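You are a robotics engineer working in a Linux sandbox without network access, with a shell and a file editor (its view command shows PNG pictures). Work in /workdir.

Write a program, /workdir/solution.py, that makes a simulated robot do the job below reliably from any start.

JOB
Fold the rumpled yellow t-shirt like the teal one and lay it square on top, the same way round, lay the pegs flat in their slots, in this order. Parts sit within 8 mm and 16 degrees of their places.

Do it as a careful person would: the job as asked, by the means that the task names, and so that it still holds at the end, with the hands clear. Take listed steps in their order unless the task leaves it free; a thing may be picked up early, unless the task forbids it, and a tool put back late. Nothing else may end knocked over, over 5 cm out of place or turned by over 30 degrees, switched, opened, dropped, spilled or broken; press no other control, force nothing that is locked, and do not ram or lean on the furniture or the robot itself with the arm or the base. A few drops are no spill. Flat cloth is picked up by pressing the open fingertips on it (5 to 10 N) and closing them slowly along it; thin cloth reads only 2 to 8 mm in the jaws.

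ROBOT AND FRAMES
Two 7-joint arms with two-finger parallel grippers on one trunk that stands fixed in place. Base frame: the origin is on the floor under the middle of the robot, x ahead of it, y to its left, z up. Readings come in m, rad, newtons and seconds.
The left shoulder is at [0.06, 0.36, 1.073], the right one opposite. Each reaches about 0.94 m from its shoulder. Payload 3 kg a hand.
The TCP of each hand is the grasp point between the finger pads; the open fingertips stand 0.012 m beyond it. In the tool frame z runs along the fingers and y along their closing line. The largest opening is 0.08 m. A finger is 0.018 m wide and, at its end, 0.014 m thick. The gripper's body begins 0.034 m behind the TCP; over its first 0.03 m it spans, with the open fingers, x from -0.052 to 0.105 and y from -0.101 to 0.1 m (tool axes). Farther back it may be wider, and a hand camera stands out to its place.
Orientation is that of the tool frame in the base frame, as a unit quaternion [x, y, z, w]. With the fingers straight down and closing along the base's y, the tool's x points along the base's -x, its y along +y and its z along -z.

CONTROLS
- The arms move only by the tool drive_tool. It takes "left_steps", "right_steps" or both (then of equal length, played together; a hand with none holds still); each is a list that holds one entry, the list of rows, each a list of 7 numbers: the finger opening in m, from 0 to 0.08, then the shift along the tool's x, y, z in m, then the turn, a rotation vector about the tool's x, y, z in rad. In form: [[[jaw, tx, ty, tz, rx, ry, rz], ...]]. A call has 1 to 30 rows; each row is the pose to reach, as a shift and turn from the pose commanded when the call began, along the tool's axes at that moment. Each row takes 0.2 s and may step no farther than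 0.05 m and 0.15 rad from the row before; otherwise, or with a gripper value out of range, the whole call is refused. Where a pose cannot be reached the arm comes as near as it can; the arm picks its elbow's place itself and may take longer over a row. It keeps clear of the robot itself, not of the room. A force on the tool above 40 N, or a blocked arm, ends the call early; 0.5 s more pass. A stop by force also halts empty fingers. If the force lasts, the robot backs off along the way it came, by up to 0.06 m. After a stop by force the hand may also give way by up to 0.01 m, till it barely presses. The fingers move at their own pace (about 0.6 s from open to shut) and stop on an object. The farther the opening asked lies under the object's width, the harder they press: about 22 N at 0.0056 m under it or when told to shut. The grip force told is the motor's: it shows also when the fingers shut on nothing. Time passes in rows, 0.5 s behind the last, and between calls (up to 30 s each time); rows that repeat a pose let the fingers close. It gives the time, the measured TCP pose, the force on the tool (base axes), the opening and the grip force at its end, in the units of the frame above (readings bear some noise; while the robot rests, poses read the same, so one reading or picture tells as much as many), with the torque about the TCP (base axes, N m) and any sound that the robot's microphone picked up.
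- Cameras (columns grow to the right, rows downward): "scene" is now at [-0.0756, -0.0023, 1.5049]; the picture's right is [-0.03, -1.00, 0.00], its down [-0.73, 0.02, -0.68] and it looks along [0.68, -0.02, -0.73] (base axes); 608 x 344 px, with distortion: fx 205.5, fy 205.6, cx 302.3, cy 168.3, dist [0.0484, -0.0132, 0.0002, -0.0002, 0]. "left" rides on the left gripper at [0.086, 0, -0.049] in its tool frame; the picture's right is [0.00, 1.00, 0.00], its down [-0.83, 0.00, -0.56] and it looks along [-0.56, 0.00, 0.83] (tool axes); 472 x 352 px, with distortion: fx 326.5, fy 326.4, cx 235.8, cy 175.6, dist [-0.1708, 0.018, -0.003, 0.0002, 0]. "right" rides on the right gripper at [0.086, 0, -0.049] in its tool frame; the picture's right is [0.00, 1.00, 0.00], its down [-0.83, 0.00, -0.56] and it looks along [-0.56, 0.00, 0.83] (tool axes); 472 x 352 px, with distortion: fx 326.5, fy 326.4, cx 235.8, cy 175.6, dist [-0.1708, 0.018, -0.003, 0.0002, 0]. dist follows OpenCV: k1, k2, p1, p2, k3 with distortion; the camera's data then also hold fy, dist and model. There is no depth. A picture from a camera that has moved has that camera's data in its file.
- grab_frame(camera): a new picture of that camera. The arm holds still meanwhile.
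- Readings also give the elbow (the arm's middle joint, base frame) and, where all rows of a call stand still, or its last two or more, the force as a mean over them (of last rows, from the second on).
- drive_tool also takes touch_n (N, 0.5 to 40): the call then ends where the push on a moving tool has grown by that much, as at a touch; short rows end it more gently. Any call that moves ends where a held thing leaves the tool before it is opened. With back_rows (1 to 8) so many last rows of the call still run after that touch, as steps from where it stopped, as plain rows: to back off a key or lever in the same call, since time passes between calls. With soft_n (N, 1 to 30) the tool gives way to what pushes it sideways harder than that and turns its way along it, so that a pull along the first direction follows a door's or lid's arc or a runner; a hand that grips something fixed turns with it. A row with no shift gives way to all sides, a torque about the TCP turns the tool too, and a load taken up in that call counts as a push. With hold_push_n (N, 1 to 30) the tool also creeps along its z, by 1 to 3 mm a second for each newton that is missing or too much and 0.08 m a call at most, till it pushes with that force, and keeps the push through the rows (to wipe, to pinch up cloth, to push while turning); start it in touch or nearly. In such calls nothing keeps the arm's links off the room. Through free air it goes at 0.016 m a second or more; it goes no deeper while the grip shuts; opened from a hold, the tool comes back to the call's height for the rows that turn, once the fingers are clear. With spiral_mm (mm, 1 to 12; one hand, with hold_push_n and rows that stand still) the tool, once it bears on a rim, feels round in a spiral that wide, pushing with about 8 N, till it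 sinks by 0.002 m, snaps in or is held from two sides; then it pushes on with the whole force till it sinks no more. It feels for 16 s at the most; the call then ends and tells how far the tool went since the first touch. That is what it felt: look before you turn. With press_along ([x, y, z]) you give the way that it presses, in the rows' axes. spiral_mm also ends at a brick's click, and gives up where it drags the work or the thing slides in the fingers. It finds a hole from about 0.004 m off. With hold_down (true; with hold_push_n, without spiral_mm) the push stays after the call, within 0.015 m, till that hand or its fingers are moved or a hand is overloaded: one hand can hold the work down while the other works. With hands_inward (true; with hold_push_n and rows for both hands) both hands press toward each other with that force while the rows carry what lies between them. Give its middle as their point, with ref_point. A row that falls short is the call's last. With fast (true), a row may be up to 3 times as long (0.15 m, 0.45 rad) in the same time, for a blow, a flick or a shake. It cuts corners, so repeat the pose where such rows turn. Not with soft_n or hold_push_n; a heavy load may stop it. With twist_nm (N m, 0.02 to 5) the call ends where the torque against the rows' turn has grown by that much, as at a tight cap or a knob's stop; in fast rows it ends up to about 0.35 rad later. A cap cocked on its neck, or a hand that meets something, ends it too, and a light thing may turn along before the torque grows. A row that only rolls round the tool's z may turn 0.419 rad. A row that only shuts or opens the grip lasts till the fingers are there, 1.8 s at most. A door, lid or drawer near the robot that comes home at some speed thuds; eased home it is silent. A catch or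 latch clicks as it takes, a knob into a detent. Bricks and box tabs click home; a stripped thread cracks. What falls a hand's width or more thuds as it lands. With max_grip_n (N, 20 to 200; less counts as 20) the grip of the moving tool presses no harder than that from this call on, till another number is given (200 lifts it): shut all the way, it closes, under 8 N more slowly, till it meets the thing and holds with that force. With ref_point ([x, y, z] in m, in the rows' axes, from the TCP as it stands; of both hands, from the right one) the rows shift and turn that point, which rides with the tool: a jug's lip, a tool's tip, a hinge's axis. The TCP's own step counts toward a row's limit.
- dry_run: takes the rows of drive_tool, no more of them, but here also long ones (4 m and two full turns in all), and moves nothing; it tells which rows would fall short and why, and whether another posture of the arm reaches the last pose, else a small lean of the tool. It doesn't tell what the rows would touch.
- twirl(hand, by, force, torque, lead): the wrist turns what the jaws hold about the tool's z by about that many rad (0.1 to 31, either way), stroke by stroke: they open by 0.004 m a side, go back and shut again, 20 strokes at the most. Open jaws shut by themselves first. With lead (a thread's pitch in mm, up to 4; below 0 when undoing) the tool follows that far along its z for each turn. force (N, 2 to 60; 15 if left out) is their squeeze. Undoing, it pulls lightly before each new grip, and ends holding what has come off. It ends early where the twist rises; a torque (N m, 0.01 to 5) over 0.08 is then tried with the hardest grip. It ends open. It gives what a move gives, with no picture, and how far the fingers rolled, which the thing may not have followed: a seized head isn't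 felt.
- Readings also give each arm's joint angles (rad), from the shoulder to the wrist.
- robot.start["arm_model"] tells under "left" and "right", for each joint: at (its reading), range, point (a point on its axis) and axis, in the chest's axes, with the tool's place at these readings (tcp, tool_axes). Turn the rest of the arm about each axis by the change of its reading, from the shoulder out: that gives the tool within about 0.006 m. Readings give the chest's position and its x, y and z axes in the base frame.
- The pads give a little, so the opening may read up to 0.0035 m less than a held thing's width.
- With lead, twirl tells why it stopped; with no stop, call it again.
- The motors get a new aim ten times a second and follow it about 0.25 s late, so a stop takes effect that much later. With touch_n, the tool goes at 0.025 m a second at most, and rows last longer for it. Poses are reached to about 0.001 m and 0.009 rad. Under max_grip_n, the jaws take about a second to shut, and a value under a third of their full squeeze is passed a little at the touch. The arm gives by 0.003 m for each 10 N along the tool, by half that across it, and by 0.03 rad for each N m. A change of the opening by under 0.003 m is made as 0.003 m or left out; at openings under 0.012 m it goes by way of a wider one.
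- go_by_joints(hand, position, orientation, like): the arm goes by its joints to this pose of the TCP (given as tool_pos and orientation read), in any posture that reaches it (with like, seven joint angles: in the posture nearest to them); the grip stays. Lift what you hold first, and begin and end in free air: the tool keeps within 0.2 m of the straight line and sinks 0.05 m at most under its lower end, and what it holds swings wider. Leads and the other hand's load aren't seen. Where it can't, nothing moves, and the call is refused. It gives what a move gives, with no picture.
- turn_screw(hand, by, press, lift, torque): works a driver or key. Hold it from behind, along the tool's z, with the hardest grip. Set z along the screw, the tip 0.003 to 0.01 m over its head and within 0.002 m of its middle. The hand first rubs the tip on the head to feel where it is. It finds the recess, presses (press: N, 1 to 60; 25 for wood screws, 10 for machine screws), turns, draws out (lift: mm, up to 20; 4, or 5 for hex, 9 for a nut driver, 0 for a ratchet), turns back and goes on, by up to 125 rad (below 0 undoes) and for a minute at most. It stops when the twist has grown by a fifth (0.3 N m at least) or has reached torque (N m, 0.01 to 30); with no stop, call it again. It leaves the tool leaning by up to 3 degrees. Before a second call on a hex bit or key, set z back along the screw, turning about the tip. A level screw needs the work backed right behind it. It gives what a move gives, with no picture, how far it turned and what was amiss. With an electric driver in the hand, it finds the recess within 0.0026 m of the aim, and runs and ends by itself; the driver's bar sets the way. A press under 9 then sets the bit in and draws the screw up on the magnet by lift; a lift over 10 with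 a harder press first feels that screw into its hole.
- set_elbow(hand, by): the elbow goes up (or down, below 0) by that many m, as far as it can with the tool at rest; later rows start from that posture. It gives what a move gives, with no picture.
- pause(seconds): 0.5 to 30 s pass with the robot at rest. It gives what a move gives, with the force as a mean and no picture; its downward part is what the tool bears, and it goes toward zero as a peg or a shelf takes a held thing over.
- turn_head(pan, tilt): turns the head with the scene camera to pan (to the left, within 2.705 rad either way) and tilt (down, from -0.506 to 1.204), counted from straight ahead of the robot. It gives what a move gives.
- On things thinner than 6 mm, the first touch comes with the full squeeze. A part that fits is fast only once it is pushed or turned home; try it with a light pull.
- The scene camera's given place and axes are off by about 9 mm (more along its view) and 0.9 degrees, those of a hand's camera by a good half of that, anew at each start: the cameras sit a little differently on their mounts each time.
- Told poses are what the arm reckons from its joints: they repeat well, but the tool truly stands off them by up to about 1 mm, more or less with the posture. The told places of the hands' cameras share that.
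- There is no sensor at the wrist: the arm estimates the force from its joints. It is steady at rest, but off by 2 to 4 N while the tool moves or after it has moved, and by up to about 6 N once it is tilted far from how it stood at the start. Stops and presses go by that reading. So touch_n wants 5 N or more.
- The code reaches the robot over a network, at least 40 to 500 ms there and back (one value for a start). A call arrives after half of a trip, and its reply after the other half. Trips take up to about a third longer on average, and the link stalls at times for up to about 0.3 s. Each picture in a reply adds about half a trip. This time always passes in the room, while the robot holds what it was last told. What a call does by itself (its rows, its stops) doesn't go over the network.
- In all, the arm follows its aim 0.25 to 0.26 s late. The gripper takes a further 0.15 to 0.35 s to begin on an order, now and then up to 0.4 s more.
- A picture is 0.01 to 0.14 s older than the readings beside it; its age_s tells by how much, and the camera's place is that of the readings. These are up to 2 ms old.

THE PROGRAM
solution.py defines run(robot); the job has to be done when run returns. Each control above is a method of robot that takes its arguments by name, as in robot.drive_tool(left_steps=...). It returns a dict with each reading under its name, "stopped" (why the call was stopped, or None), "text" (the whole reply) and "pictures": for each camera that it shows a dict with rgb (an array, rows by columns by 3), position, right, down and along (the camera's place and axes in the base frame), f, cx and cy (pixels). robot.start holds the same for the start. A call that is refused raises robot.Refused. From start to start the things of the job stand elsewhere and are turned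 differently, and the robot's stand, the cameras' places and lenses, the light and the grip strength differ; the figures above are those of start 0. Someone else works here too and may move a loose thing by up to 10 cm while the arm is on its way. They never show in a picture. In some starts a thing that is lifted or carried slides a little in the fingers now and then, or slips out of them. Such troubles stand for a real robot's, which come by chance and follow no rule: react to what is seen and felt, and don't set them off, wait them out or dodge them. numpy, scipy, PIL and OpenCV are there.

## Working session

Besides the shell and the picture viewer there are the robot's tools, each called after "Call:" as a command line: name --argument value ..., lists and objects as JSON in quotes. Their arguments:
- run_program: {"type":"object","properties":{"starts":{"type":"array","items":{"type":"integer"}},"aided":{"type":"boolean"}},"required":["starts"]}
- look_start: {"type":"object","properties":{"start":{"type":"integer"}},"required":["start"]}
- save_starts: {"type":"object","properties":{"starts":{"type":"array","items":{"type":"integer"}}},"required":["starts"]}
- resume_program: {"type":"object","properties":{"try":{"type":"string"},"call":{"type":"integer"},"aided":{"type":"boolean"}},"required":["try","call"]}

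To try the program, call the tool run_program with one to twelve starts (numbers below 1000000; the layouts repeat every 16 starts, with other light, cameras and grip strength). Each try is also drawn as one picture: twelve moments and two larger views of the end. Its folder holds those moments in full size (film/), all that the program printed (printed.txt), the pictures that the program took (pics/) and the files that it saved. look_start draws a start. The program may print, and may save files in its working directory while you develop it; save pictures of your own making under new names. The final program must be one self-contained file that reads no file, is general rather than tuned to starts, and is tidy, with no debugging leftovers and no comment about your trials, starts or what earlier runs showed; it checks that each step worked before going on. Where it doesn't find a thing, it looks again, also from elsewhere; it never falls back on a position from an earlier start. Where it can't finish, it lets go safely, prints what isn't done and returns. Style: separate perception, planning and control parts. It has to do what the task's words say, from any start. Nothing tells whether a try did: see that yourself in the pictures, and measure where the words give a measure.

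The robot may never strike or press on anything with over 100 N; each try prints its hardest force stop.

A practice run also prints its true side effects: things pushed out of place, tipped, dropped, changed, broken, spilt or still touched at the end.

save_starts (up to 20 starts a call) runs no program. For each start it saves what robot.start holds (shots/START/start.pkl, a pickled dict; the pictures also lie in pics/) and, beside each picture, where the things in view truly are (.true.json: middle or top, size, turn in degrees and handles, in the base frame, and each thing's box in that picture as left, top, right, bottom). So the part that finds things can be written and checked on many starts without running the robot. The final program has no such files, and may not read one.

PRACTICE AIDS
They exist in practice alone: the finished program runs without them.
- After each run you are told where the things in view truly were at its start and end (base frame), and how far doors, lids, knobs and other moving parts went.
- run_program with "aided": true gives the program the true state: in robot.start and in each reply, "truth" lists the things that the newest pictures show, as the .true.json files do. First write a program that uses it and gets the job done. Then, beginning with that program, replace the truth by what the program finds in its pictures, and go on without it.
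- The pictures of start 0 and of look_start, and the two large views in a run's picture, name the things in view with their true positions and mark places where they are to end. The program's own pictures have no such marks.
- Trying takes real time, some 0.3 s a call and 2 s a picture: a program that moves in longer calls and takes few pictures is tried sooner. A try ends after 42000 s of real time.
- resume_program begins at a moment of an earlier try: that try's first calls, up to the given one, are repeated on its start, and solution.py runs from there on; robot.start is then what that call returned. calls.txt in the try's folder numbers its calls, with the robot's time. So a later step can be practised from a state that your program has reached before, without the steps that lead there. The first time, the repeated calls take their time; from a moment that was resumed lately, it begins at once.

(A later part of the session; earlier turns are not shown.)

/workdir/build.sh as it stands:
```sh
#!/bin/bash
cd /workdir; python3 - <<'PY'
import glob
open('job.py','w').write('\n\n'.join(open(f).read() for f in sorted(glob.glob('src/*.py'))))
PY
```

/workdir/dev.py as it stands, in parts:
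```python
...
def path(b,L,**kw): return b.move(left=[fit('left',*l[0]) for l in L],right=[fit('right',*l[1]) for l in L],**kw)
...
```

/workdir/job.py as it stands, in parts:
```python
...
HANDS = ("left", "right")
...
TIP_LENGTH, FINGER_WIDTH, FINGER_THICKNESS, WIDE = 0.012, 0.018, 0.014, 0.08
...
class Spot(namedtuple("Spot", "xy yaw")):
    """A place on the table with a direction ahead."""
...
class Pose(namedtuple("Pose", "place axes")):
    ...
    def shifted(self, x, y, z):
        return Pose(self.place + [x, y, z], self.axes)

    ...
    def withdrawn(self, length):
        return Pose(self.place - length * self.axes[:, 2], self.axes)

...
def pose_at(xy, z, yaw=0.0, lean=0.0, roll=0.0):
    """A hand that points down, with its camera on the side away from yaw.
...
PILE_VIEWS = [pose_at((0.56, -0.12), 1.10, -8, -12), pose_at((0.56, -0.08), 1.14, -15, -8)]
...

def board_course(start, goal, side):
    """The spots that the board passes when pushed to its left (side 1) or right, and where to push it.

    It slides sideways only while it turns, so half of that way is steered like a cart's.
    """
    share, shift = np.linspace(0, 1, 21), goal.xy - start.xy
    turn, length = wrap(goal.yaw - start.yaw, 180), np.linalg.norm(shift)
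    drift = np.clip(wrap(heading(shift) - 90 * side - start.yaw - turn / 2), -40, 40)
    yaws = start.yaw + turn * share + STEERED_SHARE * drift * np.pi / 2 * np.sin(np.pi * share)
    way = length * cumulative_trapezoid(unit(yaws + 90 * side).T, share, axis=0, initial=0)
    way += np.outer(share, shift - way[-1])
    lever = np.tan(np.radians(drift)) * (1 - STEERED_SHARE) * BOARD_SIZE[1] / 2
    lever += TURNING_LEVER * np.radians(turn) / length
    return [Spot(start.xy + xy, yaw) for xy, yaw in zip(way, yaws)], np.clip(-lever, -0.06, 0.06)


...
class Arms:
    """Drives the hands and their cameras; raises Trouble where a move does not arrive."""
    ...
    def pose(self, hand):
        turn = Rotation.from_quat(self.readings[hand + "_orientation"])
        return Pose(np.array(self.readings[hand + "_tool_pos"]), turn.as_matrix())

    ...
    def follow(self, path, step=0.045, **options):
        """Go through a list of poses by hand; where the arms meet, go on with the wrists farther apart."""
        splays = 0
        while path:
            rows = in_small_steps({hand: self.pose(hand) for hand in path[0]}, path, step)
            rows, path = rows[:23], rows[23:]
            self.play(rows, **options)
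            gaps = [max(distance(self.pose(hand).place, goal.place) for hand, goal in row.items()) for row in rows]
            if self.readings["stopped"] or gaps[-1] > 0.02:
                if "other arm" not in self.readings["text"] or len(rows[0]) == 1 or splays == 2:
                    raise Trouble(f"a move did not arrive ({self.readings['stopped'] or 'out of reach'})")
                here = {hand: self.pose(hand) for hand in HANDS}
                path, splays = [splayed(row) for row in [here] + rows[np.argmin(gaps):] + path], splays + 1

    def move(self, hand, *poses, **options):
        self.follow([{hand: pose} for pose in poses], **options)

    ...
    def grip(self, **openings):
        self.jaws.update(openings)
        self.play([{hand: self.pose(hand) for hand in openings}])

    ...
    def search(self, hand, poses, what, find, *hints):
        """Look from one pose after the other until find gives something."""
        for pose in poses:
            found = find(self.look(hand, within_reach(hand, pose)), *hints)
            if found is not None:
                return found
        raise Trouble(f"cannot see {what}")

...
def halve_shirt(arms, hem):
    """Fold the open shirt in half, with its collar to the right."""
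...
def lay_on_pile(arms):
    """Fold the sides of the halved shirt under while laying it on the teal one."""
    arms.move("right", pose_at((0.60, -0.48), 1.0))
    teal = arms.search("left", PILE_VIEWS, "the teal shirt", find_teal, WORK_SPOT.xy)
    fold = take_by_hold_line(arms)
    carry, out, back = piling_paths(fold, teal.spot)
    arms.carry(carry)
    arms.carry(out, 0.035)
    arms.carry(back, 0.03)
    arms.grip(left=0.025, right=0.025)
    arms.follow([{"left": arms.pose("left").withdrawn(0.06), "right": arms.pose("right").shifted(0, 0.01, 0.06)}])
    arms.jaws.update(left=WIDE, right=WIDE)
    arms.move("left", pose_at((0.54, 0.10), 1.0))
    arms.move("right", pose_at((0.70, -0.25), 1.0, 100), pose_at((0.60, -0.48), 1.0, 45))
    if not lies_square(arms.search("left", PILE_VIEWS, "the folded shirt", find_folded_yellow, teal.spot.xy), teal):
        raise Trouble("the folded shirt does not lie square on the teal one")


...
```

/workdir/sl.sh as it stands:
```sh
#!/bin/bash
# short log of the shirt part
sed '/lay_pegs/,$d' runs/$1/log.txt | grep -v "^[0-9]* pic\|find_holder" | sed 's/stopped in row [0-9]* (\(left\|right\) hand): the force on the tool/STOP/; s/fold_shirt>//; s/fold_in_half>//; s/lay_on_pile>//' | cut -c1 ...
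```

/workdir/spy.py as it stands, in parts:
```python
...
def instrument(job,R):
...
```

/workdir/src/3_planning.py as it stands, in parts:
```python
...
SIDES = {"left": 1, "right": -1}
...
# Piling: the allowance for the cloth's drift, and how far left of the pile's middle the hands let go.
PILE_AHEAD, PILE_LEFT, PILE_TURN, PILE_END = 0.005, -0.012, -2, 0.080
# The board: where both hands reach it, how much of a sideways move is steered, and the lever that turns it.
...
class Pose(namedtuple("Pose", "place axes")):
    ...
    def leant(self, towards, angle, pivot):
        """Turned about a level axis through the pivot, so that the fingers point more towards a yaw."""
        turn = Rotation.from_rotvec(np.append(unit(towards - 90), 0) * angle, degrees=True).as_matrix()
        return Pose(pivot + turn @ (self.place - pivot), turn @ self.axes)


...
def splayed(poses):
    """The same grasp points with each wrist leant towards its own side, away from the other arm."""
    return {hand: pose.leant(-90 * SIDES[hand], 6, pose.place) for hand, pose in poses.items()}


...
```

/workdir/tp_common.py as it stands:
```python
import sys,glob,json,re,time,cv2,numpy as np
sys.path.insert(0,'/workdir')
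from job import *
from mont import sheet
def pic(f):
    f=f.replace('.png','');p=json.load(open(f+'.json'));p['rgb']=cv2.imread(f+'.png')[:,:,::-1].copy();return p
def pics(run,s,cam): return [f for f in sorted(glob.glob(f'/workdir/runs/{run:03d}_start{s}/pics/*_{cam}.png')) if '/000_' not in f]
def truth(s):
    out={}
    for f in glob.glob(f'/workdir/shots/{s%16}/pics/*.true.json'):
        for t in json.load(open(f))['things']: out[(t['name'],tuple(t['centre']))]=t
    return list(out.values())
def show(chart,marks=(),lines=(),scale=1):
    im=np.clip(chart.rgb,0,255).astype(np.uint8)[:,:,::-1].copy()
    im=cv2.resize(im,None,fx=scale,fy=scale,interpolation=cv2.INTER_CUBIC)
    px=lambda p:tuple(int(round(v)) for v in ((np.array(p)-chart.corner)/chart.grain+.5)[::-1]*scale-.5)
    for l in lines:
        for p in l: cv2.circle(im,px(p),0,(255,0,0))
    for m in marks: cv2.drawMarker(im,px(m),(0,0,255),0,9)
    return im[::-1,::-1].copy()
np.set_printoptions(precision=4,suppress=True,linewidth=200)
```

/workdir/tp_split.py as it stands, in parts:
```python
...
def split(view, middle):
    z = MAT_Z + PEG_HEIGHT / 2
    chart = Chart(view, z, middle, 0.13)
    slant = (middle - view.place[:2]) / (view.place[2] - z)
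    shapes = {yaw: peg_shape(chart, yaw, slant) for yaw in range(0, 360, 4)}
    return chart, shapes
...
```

View /workdir/v/a.png

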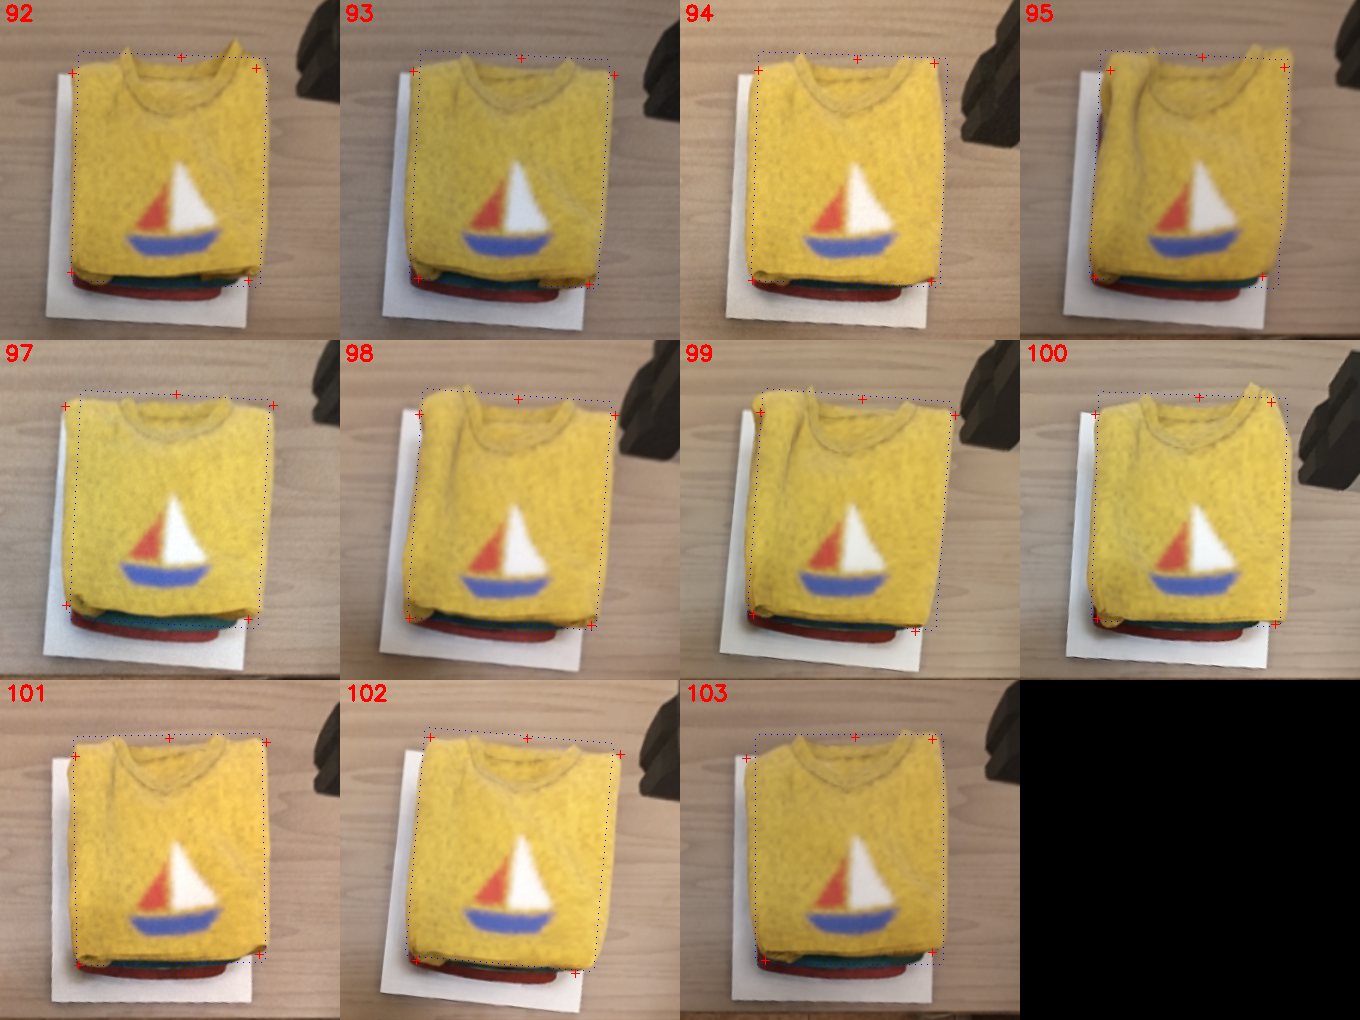

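```bash
cd /workdir; python3 - <<'E'
import re
p='src/3_planning.py';s=open(p).read()
s=s.replace("PILE_END = 0.005, -0.012, -2, 0.080","PILE_END = 0.009, -0.014, -2, 0.080")
s=s.replace('''    """The same grasp points with each wrist leant towards its own side, away from the other arm."""
    return {hand: pose.leant(-90 * SIDES[hand], 6, pose.place) for hand, pose in poses.items()}''','''    """The same grasp points with the right wrist leant away from the left arm."""
    return {**poses, "right": poses["right"].leant(90, 9, poses["right"].place)}''')
open(p,'w').write(s)
E
./build.sh; cat runs/030_start96/calls.txt | sed -n 25,34p | cut -c1-150; ./sl.sh 030_start96 200 | sed -n 25,42p; ./sl.sh 030_start95 220 | tail -32 | head -22; cat v/wrapper30.py
```

```text
25 41.3 s drive_tool
26 42.5 s drive_tool
27 42.7 s grab_frame
28 46.1 s drive_tool
29 47.4 s drive_tool
30 54.3 s drive_tool
31 60.8 s drive_tool
32 61.5 s drive_tool
33 63.9 s drive_tool
34 65.1 s drive_tool
28 t46 take_cloth>pinch 12r  |l [0.776 0.084 0.815] o0.0394 f-0 e0.20 |r [0.768 -0.195 0.814] o0.0402 f-0 e-0.32
29 t47 take_cloth>pinch 3r  |l [0.776 0.084 0.758] o0.0394 f-1 e0.20 |r [0.767 -0.197 0.758] o0.0402 f0 e-0.32
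30 t54 take_cloth>pinch 3r  |l [0.778 0.083 0.754] o0.0043 f8 e0.20 |r [0.768 -0.196 0.754] o0.0039 f7 e-0.31
31 t61 halve_shirt>carry 23r  |l [0.806 -0.070 1.032] o0.0039 f2 e0.22 |r [0.530 -0.069 1.036] o0.0039 f0 e-0.31
32 t62 halve_shirt>carry 14r stopped in row 1 (left hand): the arm was blocked (arm near the other arm); the  |l [0.806 -0.070 1.032] o0.0039 f1 e0.22 |r [0.530 -0.069 1.036] o0.0039 f0 e-0.31
  TROUBLE a move was stopped (stopped in row 1 (left hand): the arm was blocked (arm near the other arm); the commanded pose is now the measured one)
33 t64 let_go 8r  |l [0.806 -0.069 0.838] o0.0039 f-1 e0.21 |r [0.530 -0.069 0.842] o0.0039 f-0 e-0.28
34 t65 let_go>grip 1r  |l [0.806 -0.069 0.838] o0.0300 f-0 e0.21 |r [0.530 -0.069 0.842] o0.0300 f-0 e-0.28
35 t67 let_go 3r  |l [0.805 -0.070 0.960] o0.0300 f1 e0.22 |r [0.531 -0.069 0.960] o0.0300 f0 e-0.30
36 t69 let_go>grip 1r  |l [0.806 -0.070 0.960] o0.0796 f0 e0.22 |r [0.530 -0.069 0.960] o0.0800 f0 e-0.30
37 t72 let_go>rest joints  |r [0.620 -0.450 1.080] o0.0800 f0 e-0.39
38 t74 let_go>rest joints  |l [0.680 0.270 1.021] o0.0796 f-2 e0.33
39 t76 fold_in_half 10r  |l [0.541 -0.021 1.119] o0.0796 f-3 e0.27
  = find_hem (None, [[0.831, -0.045, 0.741], [0.54, -0.035, 0.734]])
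41 t78 spread_shirt>search 5r  |l [0.629 -0.039 1.040] o0.0796 f-1 e0.23
  = find_sleeves None
43 t80 spread_shirt>search 5r  |l [0.600 0.019 1.120] o0.0796 f-2 e0.27
  = find_sleeves None
  = find_teal (('[0.700 -0.220] -1.9', 0), '[0.703 -0.218] -3')
53 t123 take_by_hold_line>search 6r  |l [0.600 0.050 1.080] o0.0801 f-1 e0.31
  = find_half_fold (('[0.671 0.165] -90.7', '0.241'), [[[0.825, -0.03, 0.742], [0.548, 0.006, 0.737], [0.531, 0.035, 0.642], [0.88, 0.037, 0.75]], [0.667, -0.066, 0.742], 0.766])
55 t125 take_by_hold_line 5r  |l [0.700 0.161 0.951] o0.0801 f2 e0.34
56 t128 take_by_hold_line 9r  |l [0.741 0.160 0.920] o0.0801 f2 e0.34 |r [0.701 -0.120 0.948] o0.0796 f0 e-0.31
57 t130 take_by_hold_line>pinch 7r  |l [0.770 0.146 0.819] o0.0700 f2 e0.36 |r [0.758 -0.000 0.818] o0.0697 f0 e-0.26
58 t132 take_by_hold_line>pinch 3r  |l [0.770 0.147 0.762] o0.0700 f1 e0.36 |r [0.758 0.000 0.763] o0.0697 f0 e-0.26
59 t140 take_by_hold_line>pinch 3r  |l [0.770 0.146 0.758] o0.0075 f7 e0.36 |r [0.759 0.002 0.759] o0.0077 f7 e-0.25
60 t144 carry 19r  |l [0.622 -0.037 1.150] o0.0070 f-0 e0.36 |r [0.750 -0.116 1.149] o0.0077 f-1 e-0.32
61 t148 carry 14r  |l [0.597 -0.310 0.964] o0.0070 f0 e0.17 |r [0.741 -0.328 0.966] o0.0077 f-1 e-0.42
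62 t150 carry 11r  |l [0.609 -0.134 0.813] o0.0068 f2 e0.26 |r [0.753 -0.160 0.824] o0.0077 f0 e-0.35
63 t152 grip 1r  |l [0.609 -0.133 0.812] o0.0249 f1 e0.26 |r [0.753 -0.160 0.824] o0.0246 f-1 e-0.35
64 t153 lay_on_pile 2r  |l [0.603 -0.095 0.857] o0.0249 f-0 e0.30 |r [0.753 -0.150 0.884] o0.0246 f-2 e-0.35
65 t155 lay_on_pile 6r  |l [0.540 0.101 1.000] o0.0801 f0 e0.32
66 t160 lay_on_pile 18r  |r [0.601 -0.480 1.000] o0.0801 f-2 e-0.39
67 t162 search 8r  |l [0.560 -0.120 1.100] o0.0801 f0 e0.21
  = find_folded_yellow (('[0.704 -0.220] -4.4', 0), {'name': 'yellow t-shirt', 'centre': [0.695, -0.215, 0.802], 'corners': [[0.805, -0.313, 0.812], [0.802, -0.139, 0.817], [0.595, -0.123, 0.8], [0.596, -0.291, 0.807]], 
69 t165 fold_shirt 10r  |l [0.681 0.270 1.020] o0.0801 f1 e0.35
70 t168 look_for_board>search 9r  |r [0.620 -0.215 1.079] o0.0801 f-1 e-0.34
  = find_board ('[0.706 -0.217] -4.8', '[0.701 -0.214] -4')
72 t173 slide_board>push_board 17r  |r [0.693 -0.066 0.772] o0.0801 f0 e-0.24
73 t181 slide_board>push_board 23r  |r [0.695 -0.233 0.756] o0.0799 f2 e-0.33
import sys; sys.path.insert(0,'/workdir')
import job,spy,traceback,numpy as np
from job import *
V=[(.020,-.008,0),(.020,-.008,30),(.016,-.004,30)]
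def run(robot):
    R=spy.Spy(robot);spy.instrument(job,R);s=spy.start_no()
    bite,delta,rtoe=V[s%3];print('VAR',V[s%3])
    def sleeve_grips(sleeves):
        grips={}
        for hand,tip in sleeves.items():
            xy=tip.at(.016) if hand=='left' else tip.at(bite,-delta)
            grips[hand]=within_reach(hand,tips_at(xy,TABLE_Z,heading(xy-SHOULDER[hand][:2]),18))
        return grips
    def spreading_path(grips):
        path=[{hand:grip.shifted(-0.04,0.03*SIDES[hand],0.095) for hand,grip in grips.items()}]
        for x,z,sp,toe,lean in [(0.58,1.15,.36,25,15),(0.48,1.12,.43,25,10),(0.50,0.98,.43,25,10),(0.66,0.86,.43,15,10),(.87,0.80,.42,5,25)]:
            path.append(both_hands(Spot(np.array([x,-0.06]),90),z,sp,(-90-toe,lean),(-90+toe+rtoe,lean)))
        return path
    job.sleeve_grips=sleeve_grips;job.spreading_path=spreading_path
    lay=job.lay_pegs
    def crowd(arms):
        rng=np.random.default_rng(s)
        arms.jaws['left']=WIDE
        sv=arms.search('left',MAT_VIEWS,'pegs',job.survey_pegs)
        far=sorted(sv.loose,key=lambda p:-p.spot.xy[0]);rows=[sorted(far[:3],key=lambda p:-p.spot.xy[1]),sorted(far[3:],key=lambda p:-p.spot.xy[1])]
        pushes=[[(rows[0][2],rows[0][1])],[(rows[1][1],rows[1][0])],[(rows[0][2],rows[0][1]),(rows[1][1],rows[1][0])],[(rows[0][2],rows[0][0])]][s//2%4]
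        for a,b in pushes:
            arms.jaws['left']=0.0;gap=sv.holder.local(b.spot.xy)[1]-sv.holder.local(a.spot.xy)[1]
            f=Spot(a.spot.xy,sv.holder.yaw);o=rng.uniform(-.004,.004)
            p0,p1=[peg_pose(Spot(f.at(o,l),f.yaw),MAT_Z,10) for l in(-.032,gap-(.036 if gap<.1 else .056))]
            arms.move('left',p0.raised(.08),p0.raised(.022));arms.feel('left',p0);arms.move('left',p1,step=.008,touch_n=12);arms.move('left',arms.pose('left').raised(.05))
        print('CROWDED');lay(arms)
    if s%2==0: job.lay_pegs=crowd
    try: job.run(R)
    except Exception: print(traceback.format_exc())
    print('END',R.maxe)
```

```bash
cd /workdir; grep -n "find_hem" runs/030_start96/log.txt | head -1 | cut -c1-200; grep -n "find_mount" runs/030_start96/log.txt runs/030_start95/log.txt| cut -c1-200; cat > solution.py <<'E'
import sys; sys.path.insert(0,'/workdir')
import job,spy,traceback,numpy as np
from job import *
def run(robot):
    R=spy.Spy(robot);spy.instrument(job,R);arms=Arms(R);arms.jaws.update(left=0.,right=0.)
    d=R.drive_tool
    def drive(**k):
        rep=d(**k);print('J',*[np.round(rep[h+'_joint angles'],3).tolist() for h in HANDS])
        return rep
    R.drive_tool=drive
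    try:
        job.take_cloth=lambda *a:None
        job.halve_shirt(arms,Spot(np.array([.565,-.049]),-1.9))
    except Exception: print(traceback.format_exc())
E
```

```text
34:  = find_hem ('[0.565 -0.049] -1.9', [[0.575, 0.107, 0.748], [0.568, -0.207, 0.753]])
runs/030_start96/log.txt:14:  = find_mount [-0.002 -0.001 -0.003 0.002 -0.007 0.004]
runs/030_start95/log.txt:14:  = find_mount [0.003 -0.004 0.001 0.004 -0.007 -0.003]
```

Call:
resume_program --try "030_start96" --call 30 --aided true

```text
start 96: the program ran to its end; ended at 77 s after 7 calls; force stops 0; side effects: none; picture: runs/035_start96/film.png
truly, at the start (base frame, m): yellow t-shirt middle [0.821, -0.126, 0.772], its own corners (two of the hem, then the upper outer ends) [[0.742, -0.13, 0.741], [0.814, -0.122, 0.741], [0.87, -0.224, 0.741], [0.766, -0.049, 0.741]], the middle of its top edge [0.905, -0.148, 0.745], 21% lying open; peg holder middle [0.862, 0.3, 0.753], turned -92.0 degrees; red peg middle [0.747, 0.37, 0.754], turned -8.0 degrees; red peg middle [0.745, 0.304, 0.754], turned -178.0 degrees; red peg middle [0.742, 0.238, 0.754], turned 3.0 degrees; red peg middle [0.643, 0.348, 0.754], turned 167.0 degrees; red peg middle [0.64, 0.268, 0.754], turned -16.0 degrees
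truly, at the end (base frame, m): yellow t-shirt middle [0.677, 0.064, 0.741], its own corners (two of the hem, then the upper outer ends) [[0.836, 0.002, 0.741], [0.547, 0.021, 0.731], [0.523, 0.028, 0.642], [0.877, 0.047, 0.741]], the middle of its top edge [0.669, -0.061, 0.742], 49% lying open; peg holder middle [0.862, 0.3, 0.753], turned -92.0 degrees; red peg middle [0.747, 0.37, 0.754], turned -8.0 degrees; red peg middle [0.745, 0.304, 0.754], turned -178.0 degrees; red peg middle [0.742, 0.238, 0.754], turned 3.0 degrees; red peg middle [0.643, 0.348, 0.754], turned 167.0 degrees; red peg middle [0.64, 0.268, 0.754], turned -16.0 degrees; folded teal t-shirt middle [0.782, -0.5, 0.777], turned -91.0 degrees; folded red t-shirt middle [0.78, -0.499, 0.756], turned -94.0 degrees; white laundry board middle [0.779, -0.497, 0.743], turned -93.0 degrees; hall door lever middle [0.589, -0.834, 1.021], turned to -0.0 degrees (shut 0.0, open 40.0)
truly, parts that move: hall door lever turns from 0 (shut) to 40 (open) degrees: -0 at the start, -0 to -0 on the way, -0 at the end
```

```bash
cd /workdir; cut -c1-250 runs/035_start96/log.txt
```

```text
1 t60 carry>drive 23r  |l [0.806 -0.070 1.032] o0.0039 f-2 e0.21 |r [0.530 -0.070 1.036] o0.0039 f0 e-0.32
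J [0.562, 0.89, -0.122, 0.983, 0.41, 0.82, 0.307] [0.133, -0.052, 0.454, 2.295, -0.29, 0.668, 0.784]
2 t64 carry>drive 14r  |l [0.807 0.149 0.774] o0.0039 f1 e0.28 |r [0.529 0.151 0.776] o0.0039 f-0 e-0.14
J [0.237, 1.028, 0.035, 1.311, 0.164, 0.595, 0.14] [0.693, 1.005, 0.34, 1.328, -0.826, 1.194, 1.307]
3 t66 grip>drive 1r  |l [0.807 0.149 0.775] o0.0300 f1 e0.28 |r [0.529 0.151 0.776] o0.0300 f-0 e-0.14
J [0.236, 1.026, 0.035, 1.314, 0.164, 0.593, 0.138] [0.693, 1.005, 0.34, 1.328, -0.826, 1.194, 1.307]
4 t68 halve_shirt>drive 2r  |l [0.807 0.165 0.855] o0.0300 f2 e0.29 |r [0.529 0.166 0.856] o0.0300 f-0 e-0.15
J [0.216, 0.859, 0.031, 1.395, 0.161, 0.682, 0.133] [0.684, 0.909, 0.394, 1.297, -0.794, 1.319, 1.253]
5 t73 halve_shirt>drive 17r  |r [0.617 -0.449 1.079] o0.0796 f0 e-0.39
J [0.216, 0.859, 0.031, 1.396, 0.161, 0.682, 0.133] [-0.291, 0.209, 0.159, 1.74, -0.065, 1.457, -0.113]
6 t76 search>drive 10r  |l [0.600 0.050 1.081] o0.0796 f-3 e0.28
J [0.428, 0.377, 0.066, 1.497, 0.099, 1.499, 0.476] [-0.291, 0.209, 0.159, 1.74, -0.065, 1.457, -0.113]
7 pic left
  = find_half_fold (('[0.672 0.167] -90.2', '0.243'), [[[0.836, 0.002, 0.741], [0.547, 0.021, 0.731], [0.523, 0.028, 0.642], [0.877, 0.047, 0.741]], [0.669, -0.061, 0.742], 0.774])
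```

```bash
cd /workdir; cat > solution.py <<'E'
import sys; sys.path.insert(0,'/workdir')
import job,spy,traceback,numpy as np
from job import *
def run(robot):
    R=spy.Spy(robot);spy.instrument(job,R);arms=Arms(R);arms.jaws.update(left=0.,right=0.)
    arms.mounts['left']=np.array([0.003,-0.004,0.001,0.004,-0.007,-0.003])
    print("  = find_mount [0.003 -0.004 0.001 0.004 -0.007 -0.003]")
    print("  = find_teal (('[0.700 -0.220] -1.9', 0), '[0.703 -0.218] -3')")
    try:
        arms.grip(left=0.025, right=0.025)
        l,r=arms.pose('left'),arms.pose('right')
        arms.follow([{"left": l.withdrawn(0.03), "right": r.shifted(0, 0.025, 0.008)},{"left": l.withdrawn(0.06), "right": r.shifted(0, 0.035, 0.06)}],0.02)
        arms.jaws.update(left=WIDE, right=WIDE)
        arms.move("left", pose_at((0.54, 0.10), 1.0))
        arms.move("right", pose_at((0.70, -0.25), 1.0, 100), pose_at((0.60, -0.48), 1.0, 45))
        arms.search("left", PILE_VIEWS, "the folded shirt", job.find_folded_yellow, np.array([.7,-.22]))
    except Exception: print(traceback.format_exc())
E
```

```text
(no output)
```

Call:
resume_program --try "030_start95" --call 62 --aided true

```text
start 95: the program ran to its end; ended at 162 s after 6 calls; force stops 0; side effects: pile board was pushed out of place; picture: runs/036_start95/film.png
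truly, at the start (base frame, m): yellow t-shirt middle [0.821, -0.126, 0.772], its own corners (two of the hem, then the upper outer ends) [[0.742, -0.13, 0.741], [0.814, -0.122, 0.741], [0.87, -0.225, 0.741], [0.766, -0.049, 0.741]], the middle of its top edge [0.905, -0.149, 0.745], 21% lying open; peg holder middle [0.863, 0.295, 0.753], turned -90.0 degrees; red peg middle [0.746, 0.361, 0.754], turned -6.0 degrees; red peg middle [0.746, 0.295, 0.754], turned -176.0 degrees; red peg middle [0.746, 0.229, 0.754], turned 5.0 degrees; red peg middle [0.643, 0.335, 0.754], turned 169.0 degrees; red peg middle [0.643, 0.255, 0.754], turned -14.0 degrees
truly, at the end (base frame, m): yellow t-shirt middle [0.695, -0.214, 0.802], its own corners (two of the hem, then the upper outer ends) [[0.777, -0.176, 0.789], [0.771, -0.242, 0.793], [0.728, -0.176, 0.789], [0.71, -0.223, 0.793]], the middle of its top edge [0.815, -0.23, 0.789], 29% lying open; peg holder middle [0.863, 0.295, 0.753], turned -90.0 degrees; red peg middle [0.746, 0.361, 0.754], turned -6.0 degrees; red peg middle [0.746, 0.295, 0.754], turned -176.0 degrees; red peg middle [0.746, 0.229, 0.754], turned 5.0 degrees; red peg middle [0.643, 0.335, 0.754], turned 169.0 degrees; red peg middle [0.643, 0.255, 0.754], turned -14.0 degrees; hall door lever middle [0.588, -0.834, 1.021], turned to -0.0 degrees (shut 0.0, open 40.0); folded teal t-shirt middle [0.703, -0.218, 0.777], turned -93.0 degrees; folded red t-shirt middle [0.702, -0.218, 0.756], turned -96.0 degrees; white laundry board middle [0.701, -0.214, 0.743], turned -94.0 degrees
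truly, parts that move: hall door lever turns from 0 (shut) to 40 (open) degrees: -0 at the start, -0 to -0 on the way, -0 at the end
```

```bash
cd /workdir; cut -c1-400 runs/036_start95/log.txt; python3 tp_pile.py 36 95; cp v/a.png v/b.png; python3 tp_pile.py 30 95; python3 -c "
import cv2,numpy as np
a=cv2.imread('v/a.png')[:340,:340];b=cv2.imread('v/b.png')[:340,:340]
cv2.imwrite('v/a.png',cv2.resize(np.hstack([a,b]),None,fx=1.6,fy=1.6))"
```

```text
  = find_mount [0.003 -0.004 0.001 0.004 -0.007 -0.003]
  = find_teal (('[0.700 -0.220] -1.9', 0), '[0.703 -0.218] -3')
1 t152 grip 1r  |l [0.609 -0.134 0.812] o0.0249 f1 e0.26 |r [0.753 -0.160 0.824] o0.0246 f-1 e-0.35
2 t153  5r  |l [0.604 -0.095 0.857] o0.0249 f0 e0.30 |r [0.752 -0.125 0.883] o0.0246 f1 e-0.34
3 t155  6r  |l [0.541 0.102 0.999] o0.0801 f1 e0.31
4 t159  18r  |r [0.601 -0.481 0.999] o0.0801 f-1 e-0.39
5 t161 search 8r  |l [0.560 -0.120 1.100] o0.0801 f1 e0.21
6 pic left
  = find_folded_yellow (('[0.705 -0.219] -4.3', 0), {'name': 'yellow t-shirt', 'centre': [0.695, -0.214, 0.802], 'corners': [[0.805, -0.313, 0.811], [0.803, -0.135, 0.812], [0.594, -0.123, 0.801], [0.596, -0.291, 0.807]], 'top_z': 0.832, 'own_corners': [[0.777, -0.176, 0.789], [0.771, -0.242, 0.793], [0.728, -0.176, 0.789], [0.71, -0.223, 0.793]], 'lies_open': 0.29, 'neck': [0.815, -0.23, 0.789]})
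95  FL,FR,NL,NR (96,88) (107,-90) (-114,89) (-103,-78) mid(-8,4) neck(112,-6) top 0.832
95 VAR (0.016, -0.004, 30) FL,FR,NL,NR (95,84) (107,-90) (-113,89) (-103,-78) mid(-8,3) neck(113,-7) top 0.833
```

View /workdir/v/a.png

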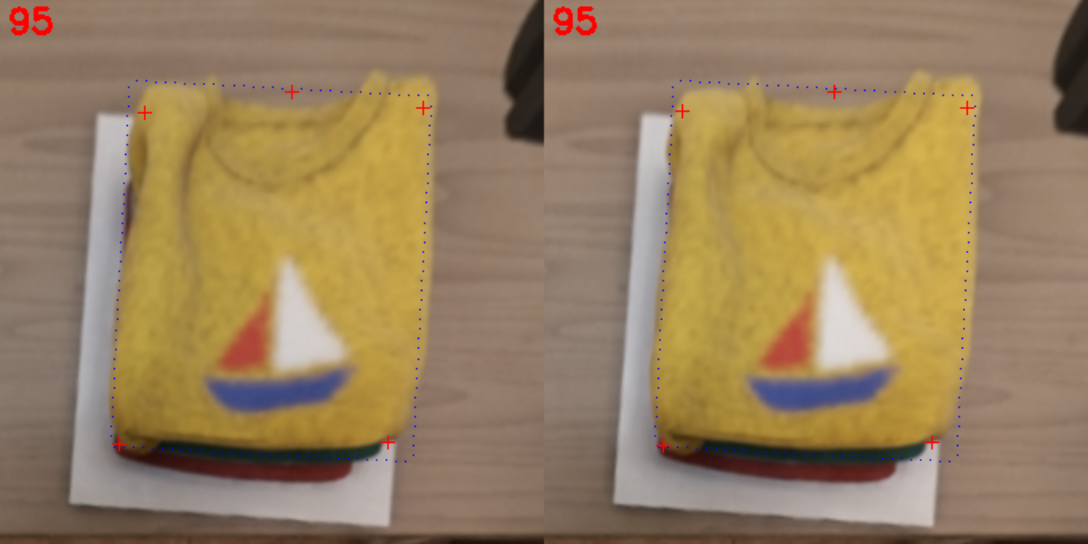

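```bash
cd /workdir; sed -i 's/r.shifted(0, 0.025, 0.008)}/r.shifted(0, 0.035, 0.0)}/; s/r.shifted(0, 0.035, 0.06)/r.shifted(0, 0.05, 0.06)/' solution.py; grep -n "r.shifted" solution.py
```

```text
12:        arms.follow([{"left": l.withdrawn(0.03), "right": r.shifted(0, 0.035, 0.0)},{"left": l.withdrawn(0.06), "right": r.shifted(0, 0.05, 0.06)}],0.02)
```

Call:
resume_program --try "030_start95" --call 62 --aided true

```text
start 95: the program ran to its end; ended at 162 s after 6 calls; force stops 0; side effects: pile board was pushed out of place; picture: runs/037_start95/film.png
truly, at the start (base frame, m): yellow t-shirt middle [0.821, -0.126, 0.772], its own corners (two of the hem, then the upper outer ends) [[0.742, -0.13, 0.741], [0.814, -0.122, 0.741], [0.87, -0.225, 0.741], [0.766, -0.049, 0.741]], the middle of its top edge [0.905, -0.149, 0.745], 21% lying open; peg holder middle [0.863, 0.295, 0.753], turned -90.0 degrees; red peg middle [0.746, 0.361, 0.754], turned -6.0 degrees; red peg middle [0.746, 0.295, 0.754], turned -176.0 degrees; red peg middle [0.746, 0.229, 0.754], turned 5.0 degrees; red peg middle [0.643, 0.335, 0.754], turned 169.0 degrees; red peg middle [0.643, 0.255, 0.754], turned -14.0 degrees
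truly, at the end (base frame, m): yellow t-shirt middle [0.695, -0.212, 0.801], its own corners (two of the hem, then the upper outer ends) [[0.777, -0.176, 0.789], [0.772, -0.242, 0.793], [0.728, -0.176, 0.789], [0.71, -0.223, 0.793]], the middle of its top edge [0.815, -0.226, 0.789], 30% lying open; peg holder middle [0.863, 0.295, 0.753], turned -90.0 degrees; red peg middle [0.746, 0.361, 0.754], turned -6.0 degrees; red peg middle [0.746, 0.295, 0.754], turned -176.0 degrees; red peg middle [0.746, 0.229, 0.754], turned 5.0 degrees; red peg middle [0.643, 0.335, 0.754], turned 169.0 degrees; red peg middle [0.643, 0.255, 0.754], turned -14.0 degrees; hall door lever middle [0.588, -0.834, 1.021], turned to -0.0 degrees (shut 0.0, open 40.0); folded teal t-shirt middle [0.703, -0.218, 0.777], turned -93.0 degrees; folded red t-shirt middle [0.702, -0.218, 0.756], turned -96.0 degrees; white laundry board middle [0.701, -0.214, 0.743], turned -94.0 degrees
truly, parts that move: hall door lever turns from 0 (shut) to 40 (open) degrees: -0 at the start, -0 to -0 on the way, -0 at the end
```

```bash
cd /workdir; cut -c1-200 runs/037_start95/log.txt; cp v/a.png v/c.png; python3 tp_pile.py 37 95; python3 -c "
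import cv2,numpy as np
a=cv2.imread('v/c.png');b=cv2.resize(cv2.imread('v/a.png')[:340,:340],None,fx=1.6,fy=1.6)
cv2.imwrite('v/a.png',np.hstack([a,b]))"
```

```text
  = find_mount [0.003 -0.004 0.001 0.004 -0.007 -0.003]
  = find_teal (('[0.700 -0.220] -1.9', 0), '[0.703 -0.218] -3')
1 t152 grip 1r  |l [0.609 -0.134 0.812] o0.0249 f1 e0.26 |r [0.753 -0.160 0.824] o0.0246 f-1 e-0.35
2 t153  6r  |l [0.603 -0.094 0.857] o0.0249 f1 e0.30 |r [0.753 -0.110 0.884] o0.0246 f-0 e-0.33
3 t155  6r  |l [0.541 0.100 1.000] o0.0801 f0 e0.31
4 t159  18r  |r [0.600 -0.480 0.999] o0.0801 f-2 e-0.39
5 t162 search 8r  |l [0.561 -0.120 1.100] o0.0801 f1 e0.21
6 pic left
  = find_folded_yellow (('[0.706 -0.215] -3.2', 0), {'name': 'yellow t-shirt', 'centre': [0.695, -0.212, 0.801], 'corners': [[0.805, -0.31, 0.813], [0.805, -0.129, 0.807], [0.594, -0.123, 0.8], [0.596
95  FL,FR,NL,NR (97,94) (107,-87) (-114,89) (-103,-78) mid(-8,6) neck(112,-2) top 0.832
```

View /workdir/v/a.png

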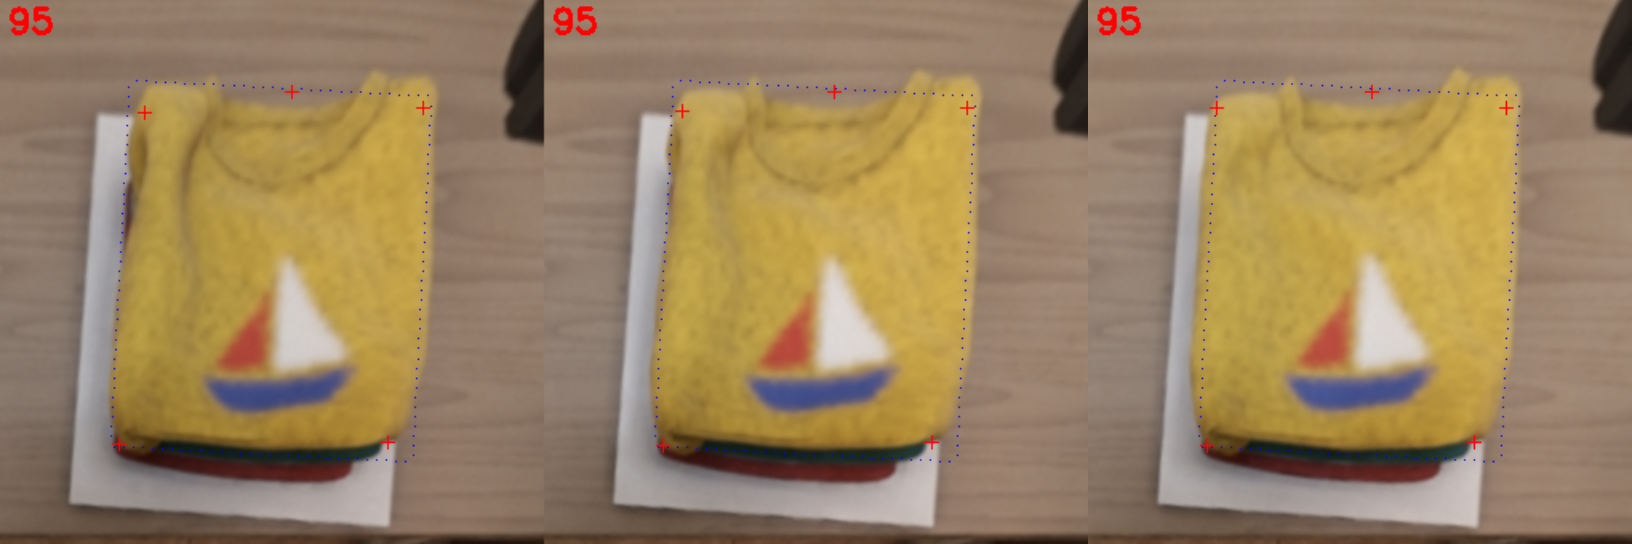

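```bash
cd /workdir; python3 - <<'E'
p='src/3_planning.py';s=open(p).read()
s=s.replace("PILE_END = 0.009, -0.014, -2, 0.080","PILE_END = 0.009, -0.016, -2, 0.080")
if 'def smoothing_path' not in s:
    s=s.replace('''def board_course(start''','''def smoothing_path(left, right):
    """How the opened hands leave the pile; the right one strokes its pinch flat towards the edge."""
    return [{"left": left.withdrawn(back), "right": right.shifted(0, aside, up)}
            for back, aside, up in ((0.03, 0.032, 0.001), (0.06, 0.045, 0.06))]


def board_course(start''')
open(p,'w').write(s)
p='src/5_job.py';s=open(p).read()
s=s.replace('''    arms.follow([{"left": arms.pose("left").withdrawn(0.06), "right": arms.pose("right").shifted(0, 0.01, 0.06)}])
''','''    arms.follow(smoothing_path(*map(arms.pose, HANDS)), 0.02)
''')
open(p,'w').write(s)
p='src/4_control.py';s=open(p).read()
s=s.replace("go on with the wrists farther apart.","go on with the right wrist leant away.")
open(p,'w').write(s)
E
./build.sh; grep -n "smoothing_path\|PILE_END =" job.py; python3 -m pyflakes job.py 2>&1 | head; python3 - <<'E'
import ast,re,collections
src=open('/workdir/job.py').read();t=ast.parse(src)
names=set()
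for n in t.body:
    if isinstance(n,(ast.FunctionDef,ast.ClassDef)): names.add(n.name)
    if isinstance(n,ast.ClassDef): names|={m.name for m in n.body if isinstance(m,ast.FunctionDef)}
    if isinstance(n,ast.Assign): names|={x.id for tg in n.targets for x in ast.walk(tg) if isinstance(x,ast.Name)}
    if isinstance(n,(ast.Import,ast.ImportFrom)): names|={(a.asname or a.name) for a in n.names}
print('unused',[n for n in names if len(re.findall(r'\b'+n+r'\b',src))<2])
print('long',[i+1 for i,l in enumerate(src.split('\n')) if len(l)>120])
import sys;sys.path.insert(0,'/workdir');import job,numpy as np
a=job.pose_at((.6,-.13),.81,0,12,40);b=job.pose_at((.75,-.16),.82,180,4)
print([ (r['left'].place.round(3),r['right'].place.round(3)) for r in job.smoothing_path(a,b)])
E
cp job.py solution.py; cp job.py v/job38.py
```

```text
576:PILE_AHEAD, PILE_LEFT, PILE_TURN, PILE_END = 0.009, -0.016, -2, 0.080
768:def smoothing_path(left, right):
1128:    arms.follow(smoothing_path(*map(arms.pose, HANDS)), 0.02)
python3.13: No module named pyflakes
unused []
long []
[(array([ 0.594, -0.111,  0.832]), array([ 0.75 , -0.128,  0.821])), (array([ 0.588, -0.092,  0.855]), array([ 0.75 , -0.115,  0.88 ]))]
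```

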